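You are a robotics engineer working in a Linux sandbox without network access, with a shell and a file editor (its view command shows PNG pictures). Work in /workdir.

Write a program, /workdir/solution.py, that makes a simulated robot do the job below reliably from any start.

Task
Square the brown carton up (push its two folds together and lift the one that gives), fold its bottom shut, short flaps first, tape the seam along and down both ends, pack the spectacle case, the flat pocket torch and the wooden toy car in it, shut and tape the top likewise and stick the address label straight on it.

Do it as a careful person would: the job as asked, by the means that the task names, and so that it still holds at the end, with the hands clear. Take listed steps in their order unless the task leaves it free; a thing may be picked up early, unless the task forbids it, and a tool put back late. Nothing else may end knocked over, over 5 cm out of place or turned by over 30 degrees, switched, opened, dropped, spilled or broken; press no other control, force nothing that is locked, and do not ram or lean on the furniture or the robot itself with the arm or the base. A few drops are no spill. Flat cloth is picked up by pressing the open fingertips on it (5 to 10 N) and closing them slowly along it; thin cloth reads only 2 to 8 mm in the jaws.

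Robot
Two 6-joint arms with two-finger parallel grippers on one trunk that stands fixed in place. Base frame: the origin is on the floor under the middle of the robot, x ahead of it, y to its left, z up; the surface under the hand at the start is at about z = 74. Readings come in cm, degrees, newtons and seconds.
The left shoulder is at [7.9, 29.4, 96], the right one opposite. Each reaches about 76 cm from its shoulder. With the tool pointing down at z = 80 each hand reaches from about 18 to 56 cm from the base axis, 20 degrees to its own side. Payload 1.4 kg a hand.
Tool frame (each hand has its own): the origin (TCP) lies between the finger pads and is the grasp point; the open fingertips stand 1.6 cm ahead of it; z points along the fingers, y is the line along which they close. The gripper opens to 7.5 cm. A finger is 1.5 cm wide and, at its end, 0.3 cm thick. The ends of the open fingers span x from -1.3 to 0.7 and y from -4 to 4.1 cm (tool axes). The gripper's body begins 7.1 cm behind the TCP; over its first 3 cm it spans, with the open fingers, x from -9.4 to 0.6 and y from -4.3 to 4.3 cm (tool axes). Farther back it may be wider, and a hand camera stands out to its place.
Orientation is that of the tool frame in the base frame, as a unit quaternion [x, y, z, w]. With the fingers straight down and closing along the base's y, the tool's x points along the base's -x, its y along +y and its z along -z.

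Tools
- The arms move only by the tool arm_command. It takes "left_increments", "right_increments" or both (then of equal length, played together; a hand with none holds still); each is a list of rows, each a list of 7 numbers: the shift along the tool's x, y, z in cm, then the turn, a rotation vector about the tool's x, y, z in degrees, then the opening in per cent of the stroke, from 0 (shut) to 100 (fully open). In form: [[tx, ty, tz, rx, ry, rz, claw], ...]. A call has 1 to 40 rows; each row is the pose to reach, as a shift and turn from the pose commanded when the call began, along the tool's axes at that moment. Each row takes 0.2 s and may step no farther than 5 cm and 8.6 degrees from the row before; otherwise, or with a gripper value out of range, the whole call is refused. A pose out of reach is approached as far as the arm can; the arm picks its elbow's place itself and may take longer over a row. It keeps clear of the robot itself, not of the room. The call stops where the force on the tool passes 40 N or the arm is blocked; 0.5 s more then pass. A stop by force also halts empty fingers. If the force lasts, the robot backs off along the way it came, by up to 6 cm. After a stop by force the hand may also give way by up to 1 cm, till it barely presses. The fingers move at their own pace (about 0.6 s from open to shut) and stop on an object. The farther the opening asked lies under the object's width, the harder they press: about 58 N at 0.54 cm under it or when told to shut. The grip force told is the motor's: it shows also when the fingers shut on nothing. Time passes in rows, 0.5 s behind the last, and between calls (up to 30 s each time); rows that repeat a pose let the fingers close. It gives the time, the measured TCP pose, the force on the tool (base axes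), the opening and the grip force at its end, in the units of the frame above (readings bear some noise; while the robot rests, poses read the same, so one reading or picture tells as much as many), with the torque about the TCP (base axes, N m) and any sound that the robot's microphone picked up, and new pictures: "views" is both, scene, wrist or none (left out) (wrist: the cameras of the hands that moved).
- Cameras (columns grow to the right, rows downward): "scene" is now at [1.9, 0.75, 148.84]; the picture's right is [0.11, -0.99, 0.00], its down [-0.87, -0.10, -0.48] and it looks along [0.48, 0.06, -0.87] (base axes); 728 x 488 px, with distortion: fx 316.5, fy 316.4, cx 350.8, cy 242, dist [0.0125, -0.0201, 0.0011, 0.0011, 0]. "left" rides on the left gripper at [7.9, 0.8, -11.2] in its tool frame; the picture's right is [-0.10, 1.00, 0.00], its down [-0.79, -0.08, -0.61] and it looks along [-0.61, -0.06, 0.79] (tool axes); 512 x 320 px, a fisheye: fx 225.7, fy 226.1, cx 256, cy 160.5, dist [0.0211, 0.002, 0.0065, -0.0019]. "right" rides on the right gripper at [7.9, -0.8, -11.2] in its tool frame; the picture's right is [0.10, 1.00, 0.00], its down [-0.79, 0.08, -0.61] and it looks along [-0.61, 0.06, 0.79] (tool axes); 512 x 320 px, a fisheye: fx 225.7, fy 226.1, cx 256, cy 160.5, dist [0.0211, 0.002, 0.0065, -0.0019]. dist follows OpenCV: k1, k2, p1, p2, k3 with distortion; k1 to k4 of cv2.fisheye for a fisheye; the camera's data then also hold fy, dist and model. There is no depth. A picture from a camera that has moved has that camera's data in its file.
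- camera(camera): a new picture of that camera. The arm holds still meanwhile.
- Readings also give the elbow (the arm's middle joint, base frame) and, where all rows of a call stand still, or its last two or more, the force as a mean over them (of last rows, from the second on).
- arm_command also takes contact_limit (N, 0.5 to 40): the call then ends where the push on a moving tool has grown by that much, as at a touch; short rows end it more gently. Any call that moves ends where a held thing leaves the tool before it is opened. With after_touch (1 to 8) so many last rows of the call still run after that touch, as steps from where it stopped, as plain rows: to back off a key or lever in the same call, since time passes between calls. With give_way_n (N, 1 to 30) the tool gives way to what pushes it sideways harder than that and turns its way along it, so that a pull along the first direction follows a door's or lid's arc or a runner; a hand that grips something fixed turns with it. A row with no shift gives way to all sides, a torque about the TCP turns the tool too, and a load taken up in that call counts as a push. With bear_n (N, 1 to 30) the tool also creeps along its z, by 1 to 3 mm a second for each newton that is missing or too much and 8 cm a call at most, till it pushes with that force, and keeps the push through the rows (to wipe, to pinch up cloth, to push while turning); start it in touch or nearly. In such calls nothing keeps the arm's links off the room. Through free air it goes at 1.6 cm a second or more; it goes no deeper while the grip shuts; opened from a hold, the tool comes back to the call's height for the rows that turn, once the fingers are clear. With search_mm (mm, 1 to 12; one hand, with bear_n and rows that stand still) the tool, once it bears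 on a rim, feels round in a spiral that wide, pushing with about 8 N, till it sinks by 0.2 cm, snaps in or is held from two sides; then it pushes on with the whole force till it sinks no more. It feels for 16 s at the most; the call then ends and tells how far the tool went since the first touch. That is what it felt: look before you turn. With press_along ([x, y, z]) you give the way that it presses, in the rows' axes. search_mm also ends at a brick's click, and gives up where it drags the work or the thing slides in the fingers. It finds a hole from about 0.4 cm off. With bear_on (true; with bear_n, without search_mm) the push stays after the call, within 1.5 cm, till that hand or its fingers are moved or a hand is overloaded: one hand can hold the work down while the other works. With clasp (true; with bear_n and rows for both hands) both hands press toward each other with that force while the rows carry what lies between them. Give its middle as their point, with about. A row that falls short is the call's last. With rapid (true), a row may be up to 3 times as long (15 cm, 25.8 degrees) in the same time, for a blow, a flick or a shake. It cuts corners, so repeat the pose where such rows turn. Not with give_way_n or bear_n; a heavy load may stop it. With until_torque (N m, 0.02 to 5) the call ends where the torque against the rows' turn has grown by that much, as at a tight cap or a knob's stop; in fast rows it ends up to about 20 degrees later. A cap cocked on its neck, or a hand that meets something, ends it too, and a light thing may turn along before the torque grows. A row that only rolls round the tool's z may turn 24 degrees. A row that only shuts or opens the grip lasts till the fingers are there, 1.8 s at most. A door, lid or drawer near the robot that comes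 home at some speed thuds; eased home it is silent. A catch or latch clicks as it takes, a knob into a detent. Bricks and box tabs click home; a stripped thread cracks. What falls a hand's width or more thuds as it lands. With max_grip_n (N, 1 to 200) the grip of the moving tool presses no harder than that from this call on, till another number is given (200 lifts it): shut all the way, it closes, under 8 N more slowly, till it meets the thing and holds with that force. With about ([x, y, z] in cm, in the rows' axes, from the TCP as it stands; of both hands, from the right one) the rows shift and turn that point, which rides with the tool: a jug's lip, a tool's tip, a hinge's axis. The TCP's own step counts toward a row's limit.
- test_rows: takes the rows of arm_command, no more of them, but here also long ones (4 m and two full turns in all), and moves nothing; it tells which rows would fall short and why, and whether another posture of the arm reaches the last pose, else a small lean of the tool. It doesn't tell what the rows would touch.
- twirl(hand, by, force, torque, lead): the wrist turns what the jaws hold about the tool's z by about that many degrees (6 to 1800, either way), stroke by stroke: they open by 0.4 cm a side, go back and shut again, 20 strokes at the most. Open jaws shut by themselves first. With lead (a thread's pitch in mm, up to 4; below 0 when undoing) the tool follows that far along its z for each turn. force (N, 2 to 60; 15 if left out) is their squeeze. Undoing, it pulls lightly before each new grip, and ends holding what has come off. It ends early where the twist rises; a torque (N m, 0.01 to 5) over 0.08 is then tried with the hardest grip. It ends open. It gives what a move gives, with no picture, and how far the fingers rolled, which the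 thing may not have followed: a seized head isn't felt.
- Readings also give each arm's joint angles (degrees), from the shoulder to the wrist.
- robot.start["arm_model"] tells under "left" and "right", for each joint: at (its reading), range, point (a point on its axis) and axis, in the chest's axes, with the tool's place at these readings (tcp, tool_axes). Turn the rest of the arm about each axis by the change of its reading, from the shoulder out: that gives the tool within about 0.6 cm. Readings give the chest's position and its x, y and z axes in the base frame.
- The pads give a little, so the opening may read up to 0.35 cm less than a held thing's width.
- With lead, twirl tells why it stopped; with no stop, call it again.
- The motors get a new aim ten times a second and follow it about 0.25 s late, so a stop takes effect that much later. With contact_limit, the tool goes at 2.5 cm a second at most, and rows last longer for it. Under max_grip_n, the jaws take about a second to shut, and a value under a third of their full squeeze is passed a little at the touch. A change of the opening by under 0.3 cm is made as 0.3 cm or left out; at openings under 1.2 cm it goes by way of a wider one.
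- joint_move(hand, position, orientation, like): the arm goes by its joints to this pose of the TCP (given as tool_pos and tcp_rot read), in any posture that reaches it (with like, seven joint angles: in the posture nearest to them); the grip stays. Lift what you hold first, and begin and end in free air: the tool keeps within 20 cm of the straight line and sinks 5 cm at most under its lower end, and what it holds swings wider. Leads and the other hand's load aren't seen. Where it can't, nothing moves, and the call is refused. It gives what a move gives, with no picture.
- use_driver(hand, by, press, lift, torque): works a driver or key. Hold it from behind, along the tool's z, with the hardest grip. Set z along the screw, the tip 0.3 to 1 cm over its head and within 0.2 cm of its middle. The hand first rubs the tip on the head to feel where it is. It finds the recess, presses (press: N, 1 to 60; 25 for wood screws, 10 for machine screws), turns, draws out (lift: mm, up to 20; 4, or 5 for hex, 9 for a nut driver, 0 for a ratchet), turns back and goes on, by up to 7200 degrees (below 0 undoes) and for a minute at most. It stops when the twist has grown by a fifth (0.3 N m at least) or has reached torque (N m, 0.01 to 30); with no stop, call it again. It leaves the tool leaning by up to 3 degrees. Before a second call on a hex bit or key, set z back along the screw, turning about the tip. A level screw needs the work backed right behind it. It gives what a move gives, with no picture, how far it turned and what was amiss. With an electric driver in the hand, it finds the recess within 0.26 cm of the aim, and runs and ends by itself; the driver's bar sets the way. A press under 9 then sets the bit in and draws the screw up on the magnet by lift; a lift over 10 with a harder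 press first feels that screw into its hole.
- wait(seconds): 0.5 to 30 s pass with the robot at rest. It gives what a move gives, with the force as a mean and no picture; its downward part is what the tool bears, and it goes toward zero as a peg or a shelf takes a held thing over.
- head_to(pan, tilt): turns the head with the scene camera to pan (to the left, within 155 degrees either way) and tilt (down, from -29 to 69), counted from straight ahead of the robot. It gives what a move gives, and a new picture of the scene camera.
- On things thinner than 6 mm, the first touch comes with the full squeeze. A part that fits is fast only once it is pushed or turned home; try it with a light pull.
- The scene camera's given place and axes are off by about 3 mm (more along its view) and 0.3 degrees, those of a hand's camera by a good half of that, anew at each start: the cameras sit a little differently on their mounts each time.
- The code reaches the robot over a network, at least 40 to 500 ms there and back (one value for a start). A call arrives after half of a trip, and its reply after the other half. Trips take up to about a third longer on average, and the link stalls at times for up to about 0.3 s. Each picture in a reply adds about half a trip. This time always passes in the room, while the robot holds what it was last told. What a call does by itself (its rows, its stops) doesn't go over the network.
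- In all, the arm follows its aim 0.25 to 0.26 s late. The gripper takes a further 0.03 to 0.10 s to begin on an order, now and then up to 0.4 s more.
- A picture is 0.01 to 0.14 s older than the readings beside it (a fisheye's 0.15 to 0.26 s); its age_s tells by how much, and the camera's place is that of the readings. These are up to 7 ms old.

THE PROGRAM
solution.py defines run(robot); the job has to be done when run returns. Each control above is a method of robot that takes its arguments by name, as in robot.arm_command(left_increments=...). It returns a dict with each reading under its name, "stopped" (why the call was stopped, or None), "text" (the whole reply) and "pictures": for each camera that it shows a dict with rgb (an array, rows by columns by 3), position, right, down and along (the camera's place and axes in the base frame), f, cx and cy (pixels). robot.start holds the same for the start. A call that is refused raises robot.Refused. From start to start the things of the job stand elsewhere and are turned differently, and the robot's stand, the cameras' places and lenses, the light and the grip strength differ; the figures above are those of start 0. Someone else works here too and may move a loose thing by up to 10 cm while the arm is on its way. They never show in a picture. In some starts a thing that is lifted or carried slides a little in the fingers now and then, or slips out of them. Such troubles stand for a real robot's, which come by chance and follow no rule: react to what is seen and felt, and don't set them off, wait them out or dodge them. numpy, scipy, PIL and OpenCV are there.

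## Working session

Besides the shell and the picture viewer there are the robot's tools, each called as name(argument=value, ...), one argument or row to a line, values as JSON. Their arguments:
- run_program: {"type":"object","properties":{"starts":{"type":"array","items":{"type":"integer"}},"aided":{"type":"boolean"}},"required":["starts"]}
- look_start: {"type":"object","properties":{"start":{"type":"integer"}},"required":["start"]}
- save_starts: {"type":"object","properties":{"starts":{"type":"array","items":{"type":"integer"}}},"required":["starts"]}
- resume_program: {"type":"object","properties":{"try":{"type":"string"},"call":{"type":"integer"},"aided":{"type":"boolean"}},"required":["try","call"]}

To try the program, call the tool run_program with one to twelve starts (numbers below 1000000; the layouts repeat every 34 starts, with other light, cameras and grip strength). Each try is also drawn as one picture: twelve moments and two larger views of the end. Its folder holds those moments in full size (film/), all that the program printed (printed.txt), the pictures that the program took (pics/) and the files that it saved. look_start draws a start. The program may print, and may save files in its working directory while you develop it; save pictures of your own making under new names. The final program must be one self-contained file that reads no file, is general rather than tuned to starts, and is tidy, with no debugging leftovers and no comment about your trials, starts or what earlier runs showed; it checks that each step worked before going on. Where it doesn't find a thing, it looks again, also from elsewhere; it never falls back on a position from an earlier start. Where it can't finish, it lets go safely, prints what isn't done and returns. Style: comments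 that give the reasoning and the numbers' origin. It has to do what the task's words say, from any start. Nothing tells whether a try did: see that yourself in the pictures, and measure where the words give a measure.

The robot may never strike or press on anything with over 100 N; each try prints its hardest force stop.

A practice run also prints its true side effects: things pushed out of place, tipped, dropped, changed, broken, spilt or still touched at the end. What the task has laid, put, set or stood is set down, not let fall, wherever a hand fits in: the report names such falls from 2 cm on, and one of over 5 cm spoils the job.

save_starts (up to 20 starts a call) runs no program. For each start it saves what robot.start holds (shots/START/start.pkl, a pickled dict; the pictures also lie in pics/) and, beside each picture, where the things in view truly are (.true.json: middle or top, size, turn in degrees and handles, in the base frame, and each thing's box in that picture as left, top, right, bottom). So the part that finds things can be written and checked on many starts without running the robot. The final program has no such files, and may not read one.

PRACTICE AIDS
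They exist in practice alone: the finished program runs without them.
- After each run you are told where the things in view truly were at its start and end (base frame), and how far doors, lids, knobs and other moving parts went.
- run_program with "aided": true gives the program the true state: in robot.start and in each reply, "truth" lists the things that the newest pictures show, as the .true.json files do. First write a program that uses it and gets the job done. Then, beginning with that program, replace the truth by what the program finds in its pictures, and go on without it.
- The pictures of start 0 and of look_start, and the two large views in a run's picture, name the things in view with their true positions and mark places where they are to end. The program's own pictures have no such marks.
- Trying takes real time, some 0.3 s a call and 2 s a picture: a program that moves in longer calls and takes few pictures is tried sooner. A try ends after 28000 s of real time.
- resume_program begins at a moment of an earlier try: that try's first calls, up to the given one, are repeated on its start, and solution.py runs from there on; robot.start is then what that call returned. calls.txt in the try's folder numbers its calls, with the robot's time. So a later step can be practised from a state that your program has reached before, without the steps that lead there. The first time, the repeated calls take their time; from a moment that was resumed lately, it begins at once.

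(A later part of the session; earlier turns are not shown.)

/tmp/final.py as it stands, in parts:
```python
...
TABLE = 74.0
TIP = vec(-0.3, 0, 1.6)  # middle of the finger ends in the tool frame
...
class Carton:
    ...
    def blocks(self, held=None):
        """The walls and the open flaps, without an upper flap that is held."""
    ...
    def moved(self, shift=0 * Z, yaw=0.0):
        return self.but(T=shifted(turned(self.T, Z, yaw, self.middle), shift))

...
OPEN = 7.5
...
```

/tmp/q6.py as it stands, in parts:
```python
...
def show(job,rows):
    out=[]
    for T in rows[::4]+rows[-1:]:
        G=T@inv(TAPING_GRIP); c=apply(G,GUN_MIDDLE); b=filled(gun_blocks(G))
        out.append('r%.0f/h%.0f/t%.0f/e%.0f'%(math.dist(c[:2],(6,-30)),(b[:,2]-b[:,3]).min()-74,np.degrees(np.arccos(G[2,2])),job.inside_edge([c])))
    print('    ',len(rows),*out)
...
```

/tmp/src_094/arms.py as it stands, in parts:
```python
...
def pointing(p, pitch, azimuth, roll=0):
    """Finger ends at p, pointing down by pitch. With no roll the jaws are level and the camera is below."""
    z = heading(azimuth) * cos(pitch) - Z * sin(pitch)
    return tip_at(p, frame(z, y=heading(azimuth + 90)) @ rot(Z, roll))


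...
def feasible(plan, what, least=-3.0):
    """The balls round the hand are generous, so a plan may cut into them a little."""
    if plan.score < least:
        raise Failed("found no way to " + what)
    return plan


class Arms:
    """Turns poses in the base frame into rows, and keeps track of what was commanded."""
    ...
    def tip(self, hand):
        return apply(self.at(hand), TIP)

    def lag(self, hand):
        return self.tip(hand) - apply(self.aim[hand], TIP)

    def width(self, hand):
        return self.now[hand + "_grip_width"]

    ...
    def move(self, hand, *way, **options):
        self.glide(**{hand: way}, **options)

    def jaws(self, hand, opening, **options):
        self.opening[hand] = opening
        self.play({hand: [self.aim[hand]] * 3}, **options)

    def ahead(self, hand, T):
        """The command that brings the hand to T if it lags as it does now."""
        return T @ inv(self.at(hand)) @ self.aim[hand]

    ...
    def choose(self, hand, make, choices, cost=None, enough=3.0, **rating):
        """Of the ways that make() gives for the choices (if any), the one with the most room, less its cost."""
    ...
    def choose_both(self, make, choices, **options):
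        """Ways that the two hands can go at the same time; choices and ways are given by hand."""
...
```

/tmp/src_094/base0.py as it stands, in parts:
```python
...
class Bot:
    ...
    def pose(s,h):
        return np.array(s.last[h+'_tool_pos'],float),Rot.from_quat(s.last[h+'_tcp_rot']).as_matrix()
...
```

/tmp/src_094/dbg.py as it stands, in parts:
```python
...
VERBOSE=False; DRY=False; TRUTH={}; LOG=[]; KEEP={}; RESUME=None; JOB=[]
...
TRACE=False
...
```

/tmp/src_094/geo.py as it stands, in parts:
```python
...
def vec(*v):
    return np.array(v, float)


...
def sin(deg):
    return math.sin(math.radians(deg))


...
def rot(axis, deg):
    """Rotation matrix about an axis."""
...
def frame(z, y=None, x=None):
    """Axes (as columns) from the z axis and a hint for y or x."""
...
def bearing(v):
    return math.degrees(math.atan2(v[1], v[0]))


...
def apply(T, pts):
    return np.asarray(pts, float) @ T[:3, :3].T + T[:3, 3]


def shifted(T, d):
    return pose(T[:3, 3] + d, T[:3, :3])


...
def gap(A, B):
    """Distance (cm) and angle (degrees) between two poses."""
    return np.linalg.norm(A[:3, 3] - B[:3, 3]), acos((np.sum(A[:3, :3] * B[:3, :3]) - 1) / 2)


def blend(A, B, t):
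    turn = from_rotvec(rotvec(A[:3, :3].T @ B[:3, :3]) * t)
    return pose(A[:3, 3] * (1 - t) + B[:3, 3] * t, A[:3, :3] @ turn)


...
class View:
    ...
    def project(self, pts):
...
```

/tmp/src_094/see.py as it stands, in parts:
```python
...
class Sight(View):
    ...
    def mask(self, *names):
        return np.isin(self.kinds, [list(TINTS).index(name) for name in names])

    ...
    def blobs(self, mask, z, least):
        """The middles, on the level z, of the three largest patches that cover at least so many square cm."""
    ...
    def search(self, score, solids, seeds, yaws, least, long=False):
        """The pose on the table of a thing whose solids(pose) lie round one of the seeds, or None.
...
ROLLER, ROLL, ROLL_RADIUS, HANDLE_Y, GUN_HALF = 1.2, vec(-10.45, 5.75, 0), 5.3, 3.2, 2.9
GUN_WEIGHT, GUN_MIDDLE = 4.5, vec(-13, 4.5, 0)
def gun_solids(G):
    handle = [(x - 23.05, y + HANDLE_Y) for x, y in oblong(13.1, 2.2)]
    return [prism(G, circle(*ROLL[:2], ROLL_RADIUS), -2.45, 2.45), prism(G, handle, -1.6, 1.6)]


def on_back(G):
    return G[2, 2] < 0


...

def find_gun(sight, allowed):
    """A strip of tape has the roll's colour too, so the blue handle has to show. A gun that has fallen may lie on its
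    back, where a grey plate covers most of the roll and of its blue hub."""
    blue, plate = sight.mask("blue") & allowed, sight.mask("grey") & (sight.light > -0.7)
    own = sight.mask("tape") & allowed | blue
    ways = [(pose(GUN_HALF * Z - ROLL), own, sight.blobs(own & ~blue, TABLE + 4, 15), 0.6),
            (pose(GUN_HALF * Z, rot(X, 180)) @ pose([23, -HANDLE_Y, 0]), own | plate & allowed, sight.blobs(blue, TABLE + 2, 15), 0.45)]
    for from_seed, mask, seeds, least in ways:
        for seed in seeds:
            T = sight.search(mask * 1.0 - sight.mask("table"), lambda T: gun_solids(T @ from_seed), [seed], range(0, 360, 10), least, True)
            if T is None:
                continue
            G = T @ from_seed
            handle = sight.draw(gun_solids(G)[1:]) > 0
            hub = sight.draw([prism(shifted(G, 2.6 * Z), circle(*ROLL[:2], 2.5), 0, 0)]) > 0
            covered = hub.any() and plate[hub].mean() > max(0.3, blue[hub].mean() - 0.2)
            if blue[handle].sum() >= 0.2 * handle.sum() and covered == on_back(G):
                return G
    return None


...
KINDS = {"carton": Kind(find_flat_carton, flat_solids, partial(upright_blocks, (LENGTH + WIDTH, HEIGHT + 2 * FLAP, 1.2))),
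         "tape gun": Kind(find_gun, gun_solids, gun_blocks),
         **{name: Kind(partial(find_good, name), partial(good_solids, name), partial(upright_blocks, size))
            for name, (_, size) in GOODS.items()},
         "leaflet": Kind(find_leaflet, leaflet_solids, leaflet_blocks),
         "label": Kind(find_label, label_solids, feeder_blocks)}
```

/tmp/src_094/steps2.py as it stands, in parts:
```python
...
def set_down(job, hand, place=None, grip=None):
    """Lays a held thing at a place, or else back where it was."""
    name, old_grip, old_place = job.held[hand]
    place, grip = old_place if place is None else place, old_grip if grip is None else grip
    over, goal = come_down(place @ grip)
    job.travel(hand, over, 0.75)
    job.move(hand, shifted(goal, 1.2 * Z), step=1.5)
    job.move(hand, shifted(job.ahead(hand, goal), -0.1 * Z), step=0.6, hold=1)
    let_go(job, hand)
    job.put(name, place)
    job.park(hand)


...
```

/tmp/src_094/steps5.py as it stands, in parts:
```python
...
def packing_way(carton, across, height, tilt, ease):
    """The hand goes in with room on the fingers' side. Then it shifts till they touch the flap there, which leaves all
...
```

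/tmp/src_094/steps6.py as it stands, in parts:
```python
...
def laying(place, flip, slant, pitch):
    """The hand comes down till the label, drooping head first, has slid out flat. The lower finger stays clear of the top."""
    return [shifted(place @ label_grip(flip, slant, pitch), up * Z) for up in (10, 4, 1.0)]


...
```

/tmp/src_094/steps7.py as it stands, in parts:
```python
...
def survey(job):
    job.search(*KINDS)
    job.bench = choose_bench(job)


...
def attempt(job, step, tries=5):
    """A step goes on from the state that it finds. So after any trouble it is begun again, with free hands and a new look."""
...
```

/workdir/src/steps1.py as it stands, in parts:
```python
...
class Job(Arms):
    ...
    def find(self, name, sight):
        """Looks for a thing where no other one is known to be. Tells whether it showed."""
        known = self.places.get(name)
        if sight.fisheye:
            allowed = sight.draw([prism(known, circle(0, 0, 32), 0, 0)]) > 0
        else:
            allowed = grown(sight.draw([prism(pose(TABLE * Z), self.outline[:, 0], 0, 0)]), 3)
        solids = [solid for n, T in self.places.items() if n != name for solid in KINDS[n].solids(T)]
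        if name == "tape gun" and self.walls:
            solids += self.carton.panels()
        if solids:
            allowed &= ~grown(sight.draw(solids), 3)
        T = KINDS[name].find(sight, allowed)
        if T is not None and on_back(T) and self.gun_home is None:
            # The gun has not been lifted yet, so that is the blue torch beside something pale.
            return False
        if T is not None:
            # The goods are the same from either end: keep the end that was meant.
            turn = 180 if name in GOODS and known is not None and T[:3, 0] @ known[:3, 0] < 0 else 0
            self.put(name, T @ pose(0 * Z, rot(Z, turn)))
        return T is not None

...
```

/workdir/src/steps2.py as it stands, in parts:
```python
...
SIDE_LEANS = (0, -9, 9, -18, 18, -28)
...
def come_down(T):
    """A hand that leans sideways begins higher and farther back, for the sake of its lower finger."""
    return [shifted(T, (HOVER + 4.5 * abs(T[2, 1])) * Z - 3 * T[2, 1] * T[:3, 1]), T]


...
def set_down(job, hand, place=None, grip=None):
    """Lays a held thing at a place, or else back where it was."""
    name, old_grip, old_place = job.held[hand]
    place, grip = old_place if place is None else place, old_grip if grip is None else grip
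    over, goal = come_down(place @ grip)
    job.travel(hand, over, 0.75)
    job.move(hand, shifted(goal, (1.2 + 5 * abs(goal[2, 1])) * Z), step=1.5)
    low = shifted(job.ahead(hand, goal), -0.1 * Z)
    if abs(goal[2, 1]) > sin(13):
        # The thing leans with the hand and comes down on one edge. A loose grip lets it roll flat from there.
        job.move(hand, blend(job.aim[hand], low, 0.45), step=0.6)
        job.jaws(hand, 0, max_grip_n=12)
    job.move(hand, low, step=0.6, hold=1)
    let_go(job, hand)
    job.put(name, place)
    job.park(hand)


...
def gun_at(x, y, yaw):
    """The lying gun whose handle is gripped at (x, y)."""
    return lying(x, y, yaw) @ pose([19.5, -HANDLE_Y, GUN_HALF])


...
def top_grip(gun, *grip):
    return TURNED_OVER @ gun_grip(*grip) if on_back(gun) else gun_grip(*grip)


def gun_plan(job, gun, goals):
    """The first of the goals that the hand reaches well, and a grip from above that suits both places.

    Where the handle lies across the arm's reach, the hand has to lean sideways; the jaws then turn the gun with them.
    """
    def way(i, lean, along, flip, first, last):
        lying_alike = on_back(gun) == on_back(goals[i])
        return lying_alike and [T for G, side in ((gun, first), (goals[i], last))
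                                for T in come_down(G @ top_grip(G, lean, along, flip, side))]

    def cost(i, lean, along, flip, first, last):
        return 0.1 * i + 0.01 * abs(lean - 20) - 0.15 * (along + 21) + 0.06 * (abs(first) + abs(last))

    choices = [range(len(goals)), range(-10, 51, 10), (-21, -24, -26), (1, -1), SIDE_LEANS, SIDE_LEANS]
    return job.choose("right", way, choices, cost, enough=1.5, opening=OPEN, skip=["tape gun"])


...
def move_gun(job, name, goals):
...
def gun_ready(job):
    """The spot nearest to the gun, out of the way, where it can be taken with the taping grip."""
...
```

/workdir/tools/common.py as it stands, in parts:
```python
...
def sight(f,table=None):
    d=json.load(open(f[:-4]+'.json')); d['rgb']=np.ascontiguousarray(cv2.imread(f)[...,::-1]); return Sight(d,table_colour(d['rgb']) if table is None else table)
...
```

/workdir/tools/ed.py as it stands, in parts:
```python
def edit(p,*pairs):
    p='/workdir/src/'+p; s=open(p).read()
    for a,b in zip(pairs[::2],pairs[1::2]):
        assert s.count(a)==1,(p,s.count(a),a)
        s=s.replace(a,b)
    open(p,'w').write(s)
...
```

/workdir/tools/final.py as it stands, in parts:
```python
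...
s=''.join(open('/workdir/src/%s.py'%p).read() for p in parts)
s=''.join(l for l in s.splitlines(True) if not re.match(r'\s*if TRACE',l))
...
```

View /tmp/m.png

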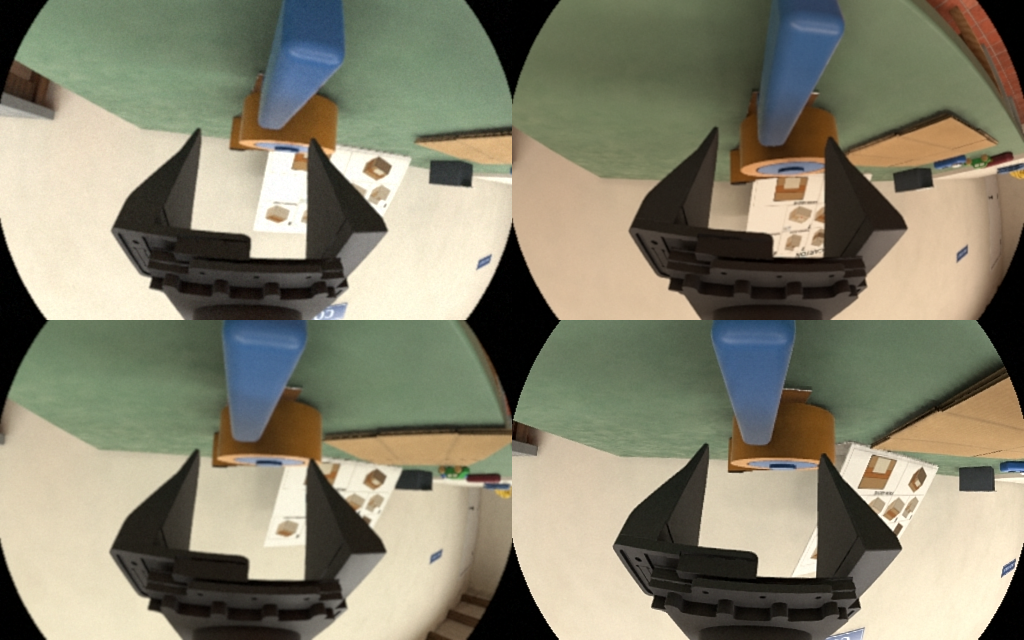

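```bash
cd /workdir; cat > /tmp/ed3.py <<'E'
exec(open('/workdir/tools/ed.py').read())
edit('see.py',
'''def find_gun(sight, allowed):
    """A strip of tape has the roll's colour too, so the blue handle has to show. A gun that has fallen may lie on its
    back, where a grey plate covers most of the roll and of its blue hub."""
''','''def find_gun(sight, allowed, back=None):
    """A strip of tape has the roll's colour too, so the blue handle has to show. A gun that has fallen may lie on its
    back, where a grey plate covers most of the roll and of its blue hub. A hand's camera sees the hub too flat to tell
    that, so there back says how the gun lies."""
''',
'''            if blue[handle].sum() >= 0.2 * handle.sum() and covered == on_back(G):
''','''            if blue[handle].sum() >= 0.2 * handle.sum() and on_back(G) == (back if sight.fisheye else covered):
''')
edit('steps1.py',
'''        T = KINDS[name].find(sight, allowed)
''','''        told = [on_back(known)] if name == "tape gun" and sight.fisheye else []
        T = KINDS[name].find(sight, allowed, *told)
''')
edit('steps2.py',
'''    job.move(hand, shifted(goal, (1.2 + 5 * abs(goal[2, 1])) * Z), step=1.5)
    low = shifted(job.ahead(hand, goal), -0.1 * Z)
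    if abs(goal[2, 1]) > sin(13):
        # The thing leans with the hand and comes down on one edge. A loose grip lets it roll flat from there.
        job.move(hand, blend(job.aim[hand], low, 0.45), step=0.6)
        job.jaws(hand, 0, max_grip_n=12)
    job.move(hand, low, step=0.6, hold=1)
''','''    job.move(hand, shifted(goal, 1.2 * Z), step=1.5)
    job.move(hand, shifted(job.ahead(hand, goal), -0.1 * Z), step=0.6, hold=1)
''',
'SIDE_LEANS, SIDE_LEANS]','SIDE_LEANS, (0, -8, 8)]')
E
./py /tmp/ed3.py; cat > src/e55.py <<'E'
def main(job):
    global TRACE,VERBOSE; TRACE=1; KEEP['plans']=1
    survey(job)
    spot = gun_at(*feasible(gun_ready(job), "lay the tape gun ready").choice)
    move_gun(job, "tape gun", [spot])
    attempt(job,return_gun)
    print('  !! x x off %.1f'%gap(job.places["tape gun"] @ pose(GUN_MIDDLE), job.gun_home @ pose(GUN_MIDDLE))[0],'gun')
E
./build e55; time LIM=0.3 ./py tools/dry.py
```

```text
margin off gun => 0:0.3 1:0.0 2:0.0 3:0.0 4:0.0 5:0.0 6:0.0 7:0.0 (+26)
real	0m6.507s
user	0m12.582s
sys	0m0.104s
```

```bash
cd /workdir; cat tools/final.py; cat src/head.py; python3 tools/final.py; wc solution.py; awk 'length>130{print FILENAME": "FNR": "length}' solution.py | wc -l; awk 'length>120' solution.py | wc -l; awk 'length>130' solution.py; grep -n "TRACE\|LOG\|print(" solution.py
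```

```text
# builds the final solution.py
import re,ast,sys
parts=['head','geo','model','arms','see']+['steps%d'%i for i in range(1,8)]
s=''.join(open('/workdir/src/%s.py'%p).read() for p in parts)
s=''.join(l for l in s.splitlines(True) if not re.match(r'\s*if TRACE',l))
s+='\n\ndef run(robot):\n    do_job(Job(robot))\n'
assert not re.search(r'TRACE|KEEP|LOG\b|true_',s)
ast.parse(s); open(sys.argv[1] if len(sys.argv)>1 else '/workdir/solution.py','w').write(s)
print(len(s.splitlines()),'lines; longest',max(map(len,s.splitlines())))
"""Forms, packs, tapes and labels a folding carton with two arms.

The steps are listed in STEPS, near the end. The head's camera finds the things by their colours and fits their outlines.
Each move is chosen from many slopes of the hand by the room that it leaves, in a model of the arms and the table. The
joints are soft, so the hands feel for the card, and each step is checked by sight or sound and repeated if need be.

Lengths are in centimetres, angles in degrees and forces in newtons. A pose is a 4 x 4 matrix in the base frame. The sizes
of the things and of the hand were measured in the cameras' pictures; the arms' sizes are those of the robot's arm model.
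"""
3366 lines; longest 139
  3366  21610 159253 solution.py
11
93
            (pose(GUN_HALF * Z, rot(X, 180)) @ pose([23, -HANDLE_Y, 0]), own | plate & allowed, sight.blobs(blue, TABLE + 2, 15), 0.45)]
            T = sight.search(mask * 1.0 - sight.mask("table"), lambda T: gun_solids(T @ from_seed), [seed], range(0, 360, 10), least, True)
    return job.choose("right", lambda *grip: come_down(gun @ top_grip(gun, *grip)), [range(0, 51, 10), (-21, -26), (1, -1), sides],
    return job.choose_both(way, [range(0, 91, 15), (25, 30, 35, 45, 55, 65, 75), rolls], cost=cost, opening=0, enough=2.0, **rating)
                               cost=lambda along, swing: 0.03 * abs(along) + 0.03 * (swing - 30) * len(bent)), "press a long flap")
        plan = feasible(job.choose("left", lambda pitch: [pointing(spot + up * Z, pitch, bearing(carton.seam)) for up in (7.5, 0)],
        plan = feasible(job.choose("right", lambda ease: packing_way(job.carton, across, bed + 1.3, tilt, ease), [range(0, 31, 6)],
        return [shifted(T, -4 * label[:3, 0]), shifted(T, 0.6 * Z), shifted(T, 7 * Z + label[:3, 0]), *laying(place, flip, slant, pitch)]
                              [(25, 35, 45), (-15, 0, 15, 30)], cost=lambda pitch, swing: 0.03 * abs(pitch - 35) + 0.02 * abs(swing),
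    plan = feasible(job.choose("right", way, [(80, 70, 60, 50), range(-60, 101, 20), (0, 90, -90, 180)], opening=0, skip=["carton"],
        upright = upright.moved((job.carton.middle - upright.middle) * (1, 1, 0), bearing(job.carton.seam) - bearing(upright.seam))
3352:            print("Trouble:", trouble)
3362:    print("Not done: " + "; ".join(undone) if undone else "The carton is packed, taped and labelled.")
```

```bash
cd /workdir; cat > /tmp/unused.py <<'E'
import ast,re,builtins
src=open('/workdir/solution.py').read(); t=ast.parse(src)
names=[]
for n in t.body:
    if isinstance(n,(ast.FunctionDef,ast.ClassDef)):
        names.append(n.name)
        if isinstance(n,ast.ClassDef): names+=[m.name for m in n.body if isinstance(m,ast.FunctionDef)]
    elif isinstance(n,ast.Assign):
        names+=[x.id for tt in n.targets for x in ast.walk(tt) if isinstance(x,ast.Name)]
    elif isinstance(n,(ast.Import,ast.ImportFrom)): names+=[a.asname or a.name for a in n.names]
used=[x.id for x in ast.walk(t) if isinstance(x,ast.Name) and isinstance(x.ctx,ast.Load)]+[x.attr for x in ast.walk(t) if isinstance(x,ast.Attribute)]
print('unused',[n for n in names if n not in used and not n.startswith('__')])
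import collections
print('dups',[n for n,c in collections.Counter(n.name for n in t.body if isinstance(n,(ast.FunctionDef,ast.ClassDef))).items() if c>1])
# unused locals / undefined names
import symtable
g=set(names)|set(dir(builtins))
def walk(s):
    for sym in s.get_symbols():
        if sym.is_global() and sym.is_referenced() and sym.get_name() not in g: print('undefined',s.get_name(),sym.get_name())
        if s.get_type()=='function' and sym.is_local() and not sym.is_referenced() and not sym.get_name().startswith(('_','.')):
            def free(c,n): return any((n in [x.get_name() for x in k.get_symbols() if x.is_free()]) for k in c.get_children())
            if not free(s,sym.get_name()): print('unused local',s.get_name(),sym.get_name(),'(param)' if sym.is_parameter() else '')
    for c in s.get_children(): walk(c)
walk(symtable.symtable(src,'s','exec'))
E
python3 /tmp/unused.py
```

```text
unused ['DOWN', 'angles_of', 'warp', 'lag']
dups []
undefined top up
undefined top first
undefined top i
undefined top x
undefined top y
undefined top name
undefined top size
undefined top yaw
unused local balls shoulder 
unused local room b (param)
unused local panels p 
unused local panels out 
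unused local panels ends 
unused local panels crease 
unused local panels edge 
unused local panels face 
unused local play claw 
unused local play row 
unused local glide hold (param)
unused local glide i 
unused local glide T 
unused local settle axes (param)
unused local feel way (param)
unused local feel force (param)
unused local feel before 
unused local shapes self (param)
unused local shapes hand (param)
unused local free p 
unused local rows_to pace (param)
unused local rows_to mate 
unused local rate skip (param)
unused local choose cost (param)
unused local prism low (param)
unused local prism high (param)
unused local oblong length (param)
unused local oblong width (param)
unused local oblong round_by (param)
unused local circle x (param)
unused local circle y (param)
unused local circle radius (param)
unused local behind margin (param)
unused local behind cube 
unused local search yaws (param)
unused local search p 
unused local leaflet_blocks T (param)
unused local others names (param)
unused local back_off out 
unused local plan place (param)
unused local way lean (param)
unused local way along (param)
unused local way flip (param)
unused local cost flip (param)
unused local move_gun name (param)
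unused local scooping_spots job (param)
unused local scooping_spots lie (param)
unused local scoop_gun roll_beyond 
unused local scoop_gun way 
unused local return_gun nearer 
unused local cost roll (param)
unused local __init__ felt 
unused local leave_folds way 
unused local way hand (param)
unused local way out (param)
unused local way nearer (param)
unused local open_carton harder (param)
unused local open_carton limit 
unused local arrive back 
unused local grasp_flap tries 
unused local grasp_flap inward 
unused local grasp_flap deeper 
unused local grasp_flap moved 
unused local lambda slant (param)
unused local way choice (param)
unused local lambda flip (param)
unused local holding job (param)
unused local squeeze stages (param)
unused local way slope (param)
unused local way out 
unused local lambda pitch (param)
unused local lambda roll (param)
unused local way last (param)
unused local way choice (param)
unused local lambda along (param)
unused local lambda flip (param)
unused local way swing (param)
unused local way steeper (param)
unused local way grip 
unused local way T 
unused local lambda aside (param)
unused local iron_long_flaps c 
unused local way along (param)
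unused local way forward 
unused local lambda pitch (param)
unused local cost azimuth (param)
unused local lambda yaw (param)
unused local tape_shows top 
unused local tape_shows p 
unused local tape_once name (param)
unused local lambda pitch (param)
unused local see_which sight 
unused local laying place (param)
unused local laying flip (param)
unused local laying slant (param)
unused local laying pitch (param)
unused local lambda flip (param)
unused local stick_label pressed 
unused local way slope (param)
unused local lambda azimuth (param)
unused local lambda roll (param)
```

```bash
cd /workdir; grep -n "DOWN\b\|angles_of\|warp\b\|\.lag(" src/geo.py src/model.py src/arms.py src/see.py src/steps*.py src/dbg.py tools/*.py | cut -c1-170; grep -n "def angles_of" -B2 -A8 src/geo.py;  grep -n "def warp" -B1 -A12 src/geo.py; awk 'length>130{print FILENAME":"FNR}' src/see.py src/steps*.py src/arms.py src/geo.py src/model.py | while IFS=: read f n; do echo "--- $f"; sed -n "$((n-1)),$((n+1))p" $f; done
```

```text
src/geo.py:116:DOWN = frame(-Z, y=Y)
src/geo.py:127:def angles_of(hand, reading):
src/geo.py:210:    def warp(self, origin, du, dv, size, image=None):
tools/world.py:17:        im=V.warp(vec(100,60,74),-Y/s,-X/s,(int(150*s),int(88*s)))[...,::-1].copy()
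125-
126-
127:def angles_of(hand, reading):
128-    a, side = reading, (1 if hand == "right" else -1)
129-    return vec(side * a[0], a[1], a[3] - 90, a[4], -side * (a[5] - 90), side * a[6])
130-
131-
132-def chain(hand, q):
133-    """Tool pose and the places of shoulder, elbow, wrist pitch and wrist yaw joints."""
134-    R = rot(Z, q[0])
135-    pts = [BASE[hand] + R @ vec(2, 0, 0)]
209-
210:    def warp(self, origin, du, dv, size, image=None):
211-        """Square-on picture of a plane: pixel (i, j) shows origin + i * du + j * dv."""
212-        i, j = np.meshgrid(np.arange(size[0]), np.arange(size[1]))
213-        px = self.project(origin + i[..., None] * du + j[..., None] * dv).astype(np.float32)
214-        return cv2.remap(self.rgb if image is None else image, px[..., 0], px[..., 1], cv2.INTER_LINEAR)
215-
216-
217-def jacobian(hand, q):
218-    """Rows: TCP shift (cm) and turn (rad) for a radian of each joint."""
219-    T, pts = chain(hand, q)
220-    R = rot(Z, q[0])
221-    side = R @ Y
222-    axes = [Z, side, side, side, R @ rot(Y, q[1] + q[2] + q[3]) @ Z, T[:3, 2]]
--- src/see.py
    ways = [(pose(GUN_HALF * Z - ROLL), own, sight.blobs(own & ~blue, TABLE + 4, 15), 0.6),
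            (pose(GUN_HALF * Z, rot(X, 180)) @ pose([23, -HANDLE_Y, 0]), own | plate & allowed, sight.blobs(blue, TABLE + 2, 15), 0.45)]
    for from_seed, mask, seeds, least in ways:
--- src/see.py
        for seed in seeds:
            T = sight.search(mask * 1.0 - sight.mask("table"), lambda T: gun_solids(T @ from_seed), [seed], range(0, 360, 10), least, True)
            if T is None:
--- src/steps2.py
    """The room for the best grip from above."""
    return job.choose("right", lambda *grip: come_down(gun @ top_grip(gun, *grip)), [range(0, 51, 10), (-21, -26), (1, -1), sides],
                      enough=1.5, opening=OPEN, skip=["tape gun"]).score
--- src/steps3.py
def choose_clasp(job, way, rolls, cost, **rating):
    return job.choose_both(way, [range(0, 91, 15), (25, 30, 35, 45, 55, 65, 75), rolls], cost=cost, opening=0, enough=2.0, **rating)

--- src/steps4.py
                               work=[carton.blocks()] + [upright] * 6,
                               cost=lambda along, swing: 0.03 * abs(along) + 0.03 * (swing - 30) * len(bent)), "press a long flap")
    arrive(job, "right", 0, plan.way)
--- src/steps4.py
        spot = carton.middle + (HEIGHT / 2 + CARD) * Z - 7 * carton.seam
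        plan = feasible(job.choose("left", lambda pitch: [pointing(spot + up * Z, pitch, bearing(carton.seam)) for up in (7.5, 0)],
                                   [(25, 35, 45, 55)], cost=lambda pitch: 0.02 * abs(pitch - 38), opening=OPEN, skip=["carton"],
--- src/steps5.py
    for _ in range(4):
        plan = feasible(job.choose("right", lambda ease: packing_way(job.carton, across, bed + 1.3, tilt, ease), [range(0, 31, 6)],
                                   cost=lambda ease: 0.04 * ease, enough=2.0, opening=job.width("right"), skip=["carton"]),
--- src/steps6.py
        T = label @ label_grip(flip, slant, taking)
        return [shifted(T, -4 * label[:3, 0]), shifted(T, 0.6 * Z), shifted(T, 7 * Z + label[:3, 0]), *laying(place, flip, slant, pitch)]

--- src/steps6.py
    (x, y, yaw), share, against = sight.fit(score * flat, solids, [(0, y, 0) for y in (-2, 0, 2)], (1.5, 1.5, 8))
    if TRACE or KEEP.get("label"): print("   label %.1f %.1f %.1f" % (x, y, yaw), round(share, 2), round(against, 2), true_label(job))
    return place @ pose([x, y, 0], rot(Z, yaw)) if share > 0.25 and against < 0.1 else None
--- src/steps6.py
    pin = feasible(job.choose("left", lambda pitch, swing: come_down(pointing(corner, pitch, bearing(carton.seam) + swing)),
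                              [(25, 35, 45), (-15, 0, 15, 30)], cost=lambda pitch, swing: 0.03 * abs(pitch - 35) + 0.02 * abs(swing),
                              opening=0, skip=["carton"], work=[carton.blocks()] * 2, enough=2.0), "hold the carton").way
--- src/steps6.py
    mates = [job.body("left")] * 2 + job.shapes("left", pin[1:], 0) * (len(bounds) - 1)
    plan = feasible(job.choose("right", way, [(80, 70, 60, 50), range(-60, 101, 20), (0, 90, -90, 180)], opening=0, skip=["carton"],
                               cost=lambda pitch, azimuth, roll: 0.02 * (80 - pitch), enough=2.5, mates=mates,
--- src/steps7.py
        upright = at_bench(job, job.carton, 90)
        upright = upright.moved((job.carton.middle - upright.middle) * (1, 1, 0), bearing(job.carton.seam) - bearing(upright.seam))
        see_which(job, upright, upright.but(T=turned(upright.T, upright.seam, 90, upright.middle)).resting())
```

```bash
cd /workdir; sed -n 110,130p src/geo.py; cat src/steps6.py; grep -n "def packing_way" -B12 -A75 src/steps5.py
```

```text
def blend(A, B, t):
    turn = from_rotvec(rotvec(A[:3, :3].T @ B[:3, :3]) * t)
    return pose(A[:3, 3] * (1 - t) + B[:3, 3] * t, A[:3, :3] @ turn)


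DOWN = frame(-Z, y=Y)

# ---------------------------------------------------------------- kinematics
# Link lengths from arm_model. The angles here are the same for both arms: yaw, shoulder,
# elbow, wrist pitch, wrist yaw, roll; all zero is upper arm upright and tool straight ahead.
BASE = {"left": vec(6, 30, 96), "right": vec(6, -30, 96)}
UPPER, FORE, WRIST, TOOL = vec(0, 0, 26.4), vec(24.5, 0, 6), vec(7.4, 0, 0), vec(16.63, 0, -4.4)
TOOL_AXES = frame(X, y=Y)
Q_LO, Q_HI = vec(-148, -88, -88, -88, -88, -118), vec(148, 118, 85, 88, 88, 118)


def angles_of(hand, reading):
    a, side = reading, (1 if hand == "right" else -1)
    return vec(side * a[0], a[1], a[3] - 90, a[4], -side * (a[5] - 90), side * a[6])



# ---------------------------------------------------------------- the label
LABEL_HELD = vec(-4.3, 0, 0)  # the finger ends 1 cm short of the feeder's lip
LABEL_ASIDE = 3.3  # from the seam, so that the label lies on one flap as on the leaflet


def label_grip(flip, slant, pitch=0):
    """The jaws over and under the end of the label that juts out."""
    return tip_at(LABEL_HELD, rot(Y, pitch) @ frame(heading(slant), y=flip * Z))


def label_place(carton):
    return carton.T @ pose([0, LABEL_ASIDE, HEIGHT / 2 + CARD])


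def laying(place, flip, slant, pitch):
    """The hand comes down till the label, drooping head first, has slid out flat. The lower finger stays clear of the top."""
    return [shifted(place @ label_grip(flip, slant, pitch), up * Z) for up in (10, 4, 1.0)]


def label_plan(job, carton):
    """At the feeder the forearm is low, so it has to keep well clear of the carton."""
    label, place = job.places["label"], label_place(carton)

    def way(flip, slant, taking, pitch):
        T = label @ label_grip(flip, slant, taking)
        return [shifted(T, -4 * label[:3, 0]), shifted(T, 0.6 * Z), shifted(T, 7 * Z + label[:3, 0]), *laying(place, flip, slant, pitch)]

    around = job.blocks["label"][:1] + [Block(carton.T, vec(LENGTH, WIDTH, HEIGHT) + 4)]
    return job.choose("left", way, [(1, -1), (0, -15, 15, -30, 30), (0, 10, 20, 30), (20, 26, 32)], opening=[OPEN] * 2 + [0] * 4,
                      cost=lambda flip, slant, taking, pitch: 0.03 * (abs(slant) + taking + pitch - 20), enough=2.0,
                      skip=["label", "carton"], work=[around] * 3 + [carton.blocks()] * 3)


def labelling_place(job):
    """The nearest place for the carton that leaves the left hand room at the feeder."""
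    best = (label_plan(job, job.carton).score + 0.5, job.carton.T)
    moves = itertools.product((-8, -6, -4, 0, 4), (-17, -14, -10, -6, 0, 6), (0, -13, -25))
    for x, y, yaw in sorted(moves, key=lambda move: np.linalg.norm(move * vec(1, 1, 0.5)))[1:]:
        carton = job.carton.moved(vec(x, y, 0), yaw)
        free = min(room(filled(carton.hull()), job.others("carton")), job.inside_edge(corners(carton.hull()[0])) + 4)
        if best[0] < 0 and free > 1.5:
            score = label_plan(job, carton).score
            if score > best[0] and slide_plan(job, carton).score > -1.5:
                best = (score, carton.T)
    return best[1]


def see_label(job, place):
    """Where the label lies on the carton, from its white part between the head and the end that may still be held up."""
    sight = job.look()
    white = ~grown(~grown(sight.mask("grey") & (sight.light > 0.1), 2), 2)
    score = np.where(white, 1.0, np.where(sight.mask("card", "tape"), -1.0, 0.0))
    flat = sight.draw([prism(place @ pose(5 * X), oblong(14, 18), 0, 0)]) > 0

    def solids(x, y, yaw):
        return [prism(place @ pose([x, y, 0], rot(Z, yaw)) @ pose(-0.9 * X), oblong(LABEL[0] - 1.8, LABEL[1]), 0, 0)]

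    (x, y, yaw), share, against = sight.fit(score * flat, solids, [(0, y, 0) for y in (-2, 0, 2)], (1.5, 1.5, 8))
    if TRACE or KEEP.get("label"): print("   label %.1f %.1f %.1f" % (x, y, yaw), round(share, 2), round(against, 2), true_label(job))
    return place @ pose([x, y, 0], rot(Z, yaw)) if share > 0.25 and against < 0.1 else None


def feel_feeder(job, T, forward):
    """The label juts out by only 2.4 cm, and eye and hand together may be as far off. So the lower finger feels for the
    feeder's front, under the lip. Gives the pose with the finger ends 0.8 cm short of that lip, which is as deep."""
    T = job.ahead("left", T)
    gone = 1.8 + OPEN / 2 * abs(T[:3, 1] @ forward) - 0.75 * abs(T[:3, 0] @ forward)
    job.move("left", shifted(T, (gone - 2.3) * forward), step=1)
    tip, force = job.tip("left"), job.force("left")
    farther = (job.feel(["left"], forward, 6, farthest=5.2)["left"] - tip) @ forward - 2.3
    met = farther < 2 or (force - job.force("left")) @ forward >= 6
    if TRACE: print("   feeder %.1f" % farther, met)
    return shifted(T, (farther * met + 0.2) * forward)


@again_if_missed
def take_label(job):
    """Peels the label off its feeder."""
    job.search("label")
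    slide_to(job, labelling_place(job), 1.5, 10)
    job.park("right")
    label, plan = job.places["label"], feasible(label_plan(job, job.carton), "reach the label")
    job.opening["left"] = OPEN
    job.travel("left", plan.way[0])
    if job.find("label", job.look()) and differ(job.places["label"], label, 1.2, 6):
        raise Missed("the label has moved")
    job.settle({"left": plan.way[0]}, turn=True)
    grip = feel_feeder(job, plan.way[1], label[:3, 0])
    for back in np.arange(0, 2.5, 0.6):
        job.move("left", shifted(grip, -back * label[:3, 0]), step=0.7, hold=1)
        job.jaws("left", 0)
        if job.width("left") < 0.15:
            job.label_grip = plan.choice[0], plan.choice[1], plan.choice[3]
            return job.move("left", shifted(job.aim["left"], (plan.way[2] - plan.way[1])[:3, 3]), step=0.8)
        # They have the lip between them. Opened wide, they would pull the sticky label down.
        job.jaws("left", job.width("left") + 0.8)
    job.move("left", shifted(grip, -6 * label[:3, 0]), step=0.7)
    raise Failed("cannot get hold of the label")


def lay_label(job):
    """Holds the label flat on the carton, where it slides freely till it is pressed, and puts it straight by sight."""
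    if not job.label_grip or job.find("label", job.look()):
        take_label(job)
    flip, slant, pitch = job.label_grip
    job.load["left"] = Block(inv(label_grip(flip, slant)) @ pose([1, 0, -1.5]), (9, LABEL[1], 3)).balls()
    job.travel("left", laying(label_place(job.carton), flip, slant, pitch)[0], 0.75)
    job.load["left"] = job.load["left"][:0]
    place = aim = label_place(see_again(job))
    for _ in range(3):
        over, near, low = laying(aim, flip, slant, pitch)
        job.move("left", job.ahead("left", near), step=1.5, turn=4)
        job.move("left", job.ahead("left", low), step=0.7)
        seen = see_label(job, place)
        if seen is None:
            job.move("left", over)
            raise Failed("the label does not show on the carton")
        if not differ(seen, place, 1.2, 2.5):
            break
        job.move("left", job.ahead("left", near), step=1)
        aim = place @ inv(seen) @ aim
    else:
        job.move("left", job.ahead("left", laying(aim, flip, slant, pitch)[2]), step=0.7, turn=3)


def stick_label(job):
    """The right hand presses the label's head on before the left one lets go, and then all of it, from head to tail.
    It dabs, since rubbing drags the carton along, and the left hand steadies the carton by the near flap."""
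    if not job.label_laid:
        lay_label(job)
    carton, place = job.carton, label_place(job.carton)
    bounds = [apply(place, [x, y, 0]) for x, y in ((3.5, 0), (5, 2.5), (5, -2.5), (-5, -2.5), (-5, 2.5))]
    dabs = [apply(place, [x, y, 0]) for i, x in enumerate(np.linspace(5.2, -5.2, 17)) for y in [(0,), (2.5, -2.5)][i % 2]]
    corner = apply(carton.T, [-7.5, -4.5, HEIGHT / 2 + CARD])
    pin = feasible(job.choose("left", lambda pitch, swing: come_down(pointing(corner, pitch, bearing(carton.seam) + swing)),
                              [(25, 35, 45), (-15, 0, 15, 30)], cost=lambda pitch, swing: 0.03 * abs(pitch - 35) + 0.02 * abs(swing),
                              opening=0, skip=["carton"], work=[carton.blocks()] * 2, enough=2.0), "hold the carton").way

    def way(*slope):
        return [pointing(p, *slope) for p in [bounds[0] + 5 * Z, *bounds]]

    mates = [job.body("left")] * 2 + job.shapes("left", pin[1:], 0) * (len(bounds) - 1)
    plan = feasible(job.choose("right", way, [(80, 70, 60, 50), range(-60, 101, 20), (0, 90, -90, 180)], opening=0, skip=["carton"],
                               cost=lambda pitch, azimuth, roll: 0.02 * (80 - pitch), enough=2.5, mates=mates,
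                               work=[carton.blocks()] * len(mates)), "press the label on")
    job.opening["right"] = 0
    job.travel("right", plan.way[0])
    job.move("right", job.ahead("right", shifted(plan.way[1], 1.5 * Z)), step=1)
    job.feel(["right"], -Z, 4, 0.25)
    if job.label_grip:
        job.label_grip, job.label_laid = None, True
        job.jaws("left", 1.2)
        job.move("left", *[shifted(job.aim["left"], -back * place[:3, 0] + up * Z) for back, up in ((4, 0.4), (7, 5))], step=1)
    job.opening["left"] = 0
    job.travel("left", pin[0])
    job.press("left", pin[1], -18 * Z)
    pressed = shifted(job.aim["right"], -bounds[0])
    job.move("right", shifted(job.aim["right"], 1.2 * Z))
    job.move("right", *[shifted(pressed, p + up * Z) for p in dabs for up in (1.2, 1.2, 0.4, -0.3, -0.3, 1.2)])
    job.move("right", shifted(job.aim["right"], 5 * Z))
    job.move("left", pin[0], step=1.2)
    job.park(*HANDS)
    place = label_place(see_again(job))
    seen = see_label(job, place)
    if seen is None or differ(seen, place, 3, 5):
        raise Failed("the label is not straight on the carton")
127-        to_bench(job, 3, 7)
128-    spread_long_flaps(job)
129-
130-
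131-# ---------------------------------------------------------------- packing
132-def in_carton(carton, along, across, height, tilt=0.0):
133-    """The hand pointing down into the carton with its camera toward the left end and its finger ends at that height over
134-    the bottom. It is 20.2 cm long, so it fits no other way. A tilt takes the finger ends toward the far wall."""
135-    p = carton.middle + along * carton.seam + across * carton.across + (height - HEIGHT / 2) * Z
136-    return tip_at(p, rot(carton.seam, tilt) @ frame(-Z, x=-carton.seam))
137-
138-
139:def packing_way(carton, across, height, tilt, ease):
140-    """The hand goes in with room on the fingers' side. Then it shifts till they touch the flap there, which leaves all
141-    the spare 1.8 cm to the camera, whatever the errors. With the camera in, it shifts back, or the wrist's motor would
142-    land on that flap. Over the carton it leans as far as the arm's reach asks."""
143-    rim, low = HEIGHT + FLAP, max(height + 1, 5)
144-    return [in_carton(carton, -0.5, 0, rim + 3.5, ease), in_carton(carton, -0.5, 0, rim - 4, ease / 3),
145-            in_carton(carton, -0.5, 0, rim - 8.5), in_carton(carton, 2.0, 0, rim - 8.5),
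146-            in_carton(carton, 1.6, across, rim - 9, tilt), in_carton(carton, 1.4, across, low, tilt),
147-            in_carton(carton, 0.2, across, low, tilt), in_carton(carton, 0.2, across, height + 1, tilt)]
148-
149-
150-# Where each thing goes: how far from the middle toward the far wall, on how high a bed, and the hand's tilt. The hand is
151-# too long to reach the carton's ends, so there are two lanes only and the torch lies on the case. The wrist's motor
152-# stands out toward the far flap, so that lane is nearer to the middle.
153-PACKING = {"spectacle case": (-3.6, 0, -5), "wooden toy car": (3.1, 0, 13), "flat pocket torch": (-3.4, 3.4, -2)}
154-
155-
156-def shows_inside(job, name):
157-    sight = job.look("right")
158-    mouth = prism(job.carton.T, oblong(LENGTH - 2, WIDTH - 2), -3, 0)
159-    return np.count_nonzero(sight.mask(GOODS[name][0]) & (sight.draw([mouth]) > 0)) > 150
160-
161-
162-def within_reach(job, name, spare, least, place):
163-    """Whether the right hand can take a good there from straight above, as it has to for packing, with the least room
164-    given, and also so many spare centimetres farther out. Near full stretch, the arm sags and swings."""
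165-    return any(score > least and solve("right", shifted(place @ grip, HOVER * Z + spare * outward("right", place)))[1] > 0
166-               for score, _, grip in good_grips(job, name, place, "right", upright=True))
167-
168-
169-def at_hand(job, name, least=0):
170-    return within_reach(job, name, 1.5, least, job.places[name])
171-
172-
173-def passing_on(job, name):
174-    """What a good's new spot has to be like, if the right hand cannot pack it from the old one."""
175-    return partial(within_reach, job, name, 2.5, 0.33), 0.15
176-
177-
178-def lies_inside(job, name):
179-    """Looks for a good that has been let go. The head sees it in the carton as if it lay on the table there."""
180-    if name not in job.places:
181-        job.search(name)
182-    if job.carton.hull()[0].distance(job.places[name][:3, 3] + Z) < 0:
183-        job.remove(name)
184-    return name not in job.places
185-
186-
187-@again_if_missed
188-@again_if_lost
189-def pack_good(job, name):
190-    def grip(place):
191-        if not within_reach(job, name, 0, -1.8, place):
192-            raise Missed("cannot reach the " + name)
193-        return "right", good_grips(job, name, place, "right", upright=True)[0].way
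194-
195-    if lies_inside(job, name):
196-        return job.packed.add(name)
197-    # A good comes to lie a centimetre off its spot, so less room has to do once it has been moved.
198-    for least in (0, -1, -1.4):
199-        if not at_hand(job, name, least):
200-            move_good(job, name, *passing_on(job, name))
201-    job.park("left")
202-    take_good(job, name, grip)
203-    across, bed, tilt = PACKING[name]
204-    for _ in range(4):
205-        plan = feasible(job.choose("right", lambda ease: packing_way(job.carton, across, bed + 1.3, tilt, ease), [range(0, 31, 6)],
206-                                   cost=lambda ease: 0.04 * ease, enough=2.0, opening=job.width("right"), skip=["carton"]),
207-                        "reach into the carton")
208-        job.travel("right", plan.way[0], 0.75)
209-        if still_there(job):
210-            break
211-    job.settle({"right": plan.way[0]}, turn=True)
212-    job.move("right", *[job.ahead("right", T) for T in plan.way[1:3]], step=1.5, turn=4)
213-    job.move("right", *[job.ahead("right", T) for T in plan.way[3:]], step=1.2, turn=4)
214-    job.feel(["right"], -Z, farthest=2.2)
```

```bash
cd /workdir; cat > /tmp/ed4.py <<'E'
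exec(open('/workdir/tools/ed.py').read())
edit('geo.py','''DOWN = frame(-Z, y=Y)

''','',
'''def angles_of(hand, reading):
    a, side = reading, (1 if hand == "right" else -1)
    return vec(side * a[0], a[1], a[3] - 90, a[4], -side * (a[5] - 90), side * a[6])


''','',
'''
    def warp(self, origin, du, dv, size, image=None):
        """Square-on picture of a plane: pixel (i, j) shows origin + i * du + j * dv."""
        i, j = np.meshgrid(np.arange(size[0]), np.arange(size[1]))
        px = self.project(origin + i[..., None] * du + j[..., None] * dv).astype(np.float32)
        return cv2.remap(self.rgb if image is None else image, px[..., 0], px[..., 1], cv2.INTER_LINEAR)
''','')
edit('arms.py','''    def lag(self, hand):
        return self.tip(hand) - apply(self.aim[hand], TIP)

''','')
open('/workdir/src/dbg.py','a').write('''
Arms.lag=lambda s,h:s.tip(h)-apply(s.aim[h],TIP)
DOWN = frame(-Z, y=Y)
''')
edit('see.py',
'''    ways = [(pose(GUN_HALF * Z - ROLL), own, sight.blobs(own & ~blue, TABLE + 4, 15), 0.6),
            (pose(GUN_HALF * Z, rot(X, 180)) @ pose([23, -HANDLE_Y, 0]), own | plate & allowed, sight.blobs(blue, TABLE + 2, 15), 0.45)]
''','''    from_roll, from_handle = pose(GUN_HALF * Z - ROLL), pose(GUN_HALF * Z, rot(X, 180)) @ pose([23, -HANDLE_Y, 0])
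    ways = [(from_roll, own, sight.blobs(own & ~blue, TABLE + 4, 15), 0.6),
            (from_handle, own | plate & allowed, sight.blobs(blue, TABLE + 2, 15), 0.45)]
''',
'''        for seed in seeds:
            T = sight.search(mask * 1.0 - sight.mask("table"), lambda T: gun_solids(T @ from_seed), [seed], range(0, 360, 10), least, True)
''','''        score = mask * 1.0 - sight.mask("table")
        for seed in seeds:
            T = sight.search(score, lambda T: gun_solids(T @ from_seed), [seed], range(0, 360, 10), least, True)
''')
edit('steps2.py',
'''    return job.choose("right", lambda *grip: come_down(gun @ top_grip(gun, *grip)), [range(0, 51, 10), (-21, -26), (1, -1), sides],
                      enough=1.5, opening=OPEN, skip=["tape gun"]).score
''','''    return job.choose("right", lambda *grip: come_down(gun @ top_grip(gun, *grip)),
                      [range(0, 51, 10), (-21, -26), (1, -1), sides], enough=1.5, opening=OPEN, skip=["tape gun"]).score
''')
edit('steps3.py',
'''    return job.choose_both(way, [range(0, 91, 15), (25, 30, 35, 45, 55, 65, 75), rolls], cost=cost, opening=0, enough=2.0, **rating)
''','''    slopes = [range(0, 91, 15), (25, 30, 35, 45, 55, 65, 75), rolls]
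    return job.choose_both(way, slopes, cost=cost, opening=0, enough=2.0, **rating)
''')
edit('steps4.py',
'''                               cost=lambda along, swing: 0.03 * abs(along) + 0.03 * (swing - 30) * len(bent)), "press a long flap")
''','''                               cost=lambda along, swing: 0.03 * abs(along) + 0.03 * (swing - 30) * len(bent)),
                    "press a long flap")
''',
'''        plan = feasible(job.choose("left", lambda pitch: [pointing(spot + up * Z, pitch, bearing(carton.seam)) for up in (7.5, 0)],
                                   [(25, 35, 45, 55)], cost=lambda pitch: 0.02 * abs(pitch - 38), opening=OPEN, skip=["carton"],
                                   work=[carton.blocks(), shut.blocks()]), "press the long flaps")
''','''
        def way(pitch):
            return [pointing(spot + up * Z, pitch, bearing(carton.seam)) for up in (7.5, 0)]

        plan = feasible(job.choose("left", way, [(25, 35, 45, 55)], cost=lambda pitch: 0.02 * abs(pitch - 38), opening=OPEN,
                                   skip=["carton"], work=[carton.blocks(), shut.blocks()]), "press the long flaps")
''')
edit('steps5.py',
'''        plan = feasible(job.choose("right", lambda ease: packing_way(job.carton, across, bed + 1.3, tilt, ease), [range(0, 31, 6)],
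                                   cost=lambda ease: 0.04 * ease, enough=2.0, opening=job.width("right"), skip=["carton"]),
                        "reach into the carton")
''','''        way = partial(packing_way, job.carton, across, bed + 1.3, tilt)
        plan = feasible(job.choose("right", way, [range(0, 31, 6)], cost=lambda ease: 0.04 * ease, enough=2.0,
                                   opening=job.width("right"), skip=["carton"]), "reach into the carton")
''')
edit('steps6.py',
'''        return [shifted(T, -4 * label[:3, 0]), shifted(T, 0.6 * Z), shifted(T, 7 * Z + label[:3, 0]), *laying(place, flip, slant, pitch)]
''','''        peeling = [shifted(T, -4 * label[:3, 0]), shifted(T, 0.6 * Z), shifted(T, 7 * Z + label[:3, 0])]
        return peeling + laying(place, flip, slant, pitch)
''',
'''                              [(25, 35, 45), (-15, 0, 15, 30)], cost=lambda pitch, swing: 0.03 * abs(pitch - 35) + 0.02 * abs(swing),
                              opening=0, skip=["carton"], work=[carton.blocks()] * 2, enough=2.0), "hold the carton").way
''','''                              [(25, 35, 45), (-15, 0, 15, 30)], opening=0, skip=["carton"], work=[carton.blocks()] * 2,
                              cost=lambda pitch, swing: 0.03 * abs(pitch - 35) + 0.02 * abs(swing), enough=2.0),
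                   "hold the carton").way
''',
'''    plan = feasible(job.choose("right", way, [(80, 70, 60, 50), range(-60, 101, 20), (0, 90, -90, 180)], opening=0, skip=["carton"],
                               cost=lambda pitch, azimuth, roll: 0.02 * (80 - pitch), enough=2.5, mates=mates,
                               work=[carton.blocks()] * len(mates)), "press the label on")
''','''    plan = feasible(job.choose("right", way, [(80, 70, 60, 50), range(-60, 101, 20), (0, 90, -90, 180)], opening=0,
                               cost=lambda pitch, azimuth, roll: 0.02 * (80 - pitch), enough=2.5, mates=mates,
                               skip=["carton"], work=[carton.blocks()] * len(mates)), "press the label on")
''')
edit('steps7.py',
'''        upright = upright.moved((job.carton.middle - upright.middle) * (1, 1, 0), bearing(job.carton.seam) - bearing(upright.seam))
''','''        yaw = bearing(job.carton.seam) - bearing(upright.seam)
        upright = upright.moved((job.carton.middle - upright.middle) * (1, 1, 0), yaw)
''')
E
./py /tmp/ed4.py; grep -n "^def main\|^RESUME\|^def run" src/dbg.py; ./build e40; time LIM=-0.8 ./py tools/dry.py -h 6 9; python3 tools/final.py; python3 /tmp/unused.py | head -2; cp -r src /tmp/src_097
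```

```text
121:def run(robot):
6: cpu 77 44 -24 -59 moves 5 open 36 -26 -94 -> 50 -42 -100 | 9: cpu 123 41 -26 -65 moves 6 slid 47 -14 -100 open 47 -14 -100
3360 lines; longest 130
unused []
dups []
real	2m3.139s
user	3m18.869s
sys	0m0.096s
```

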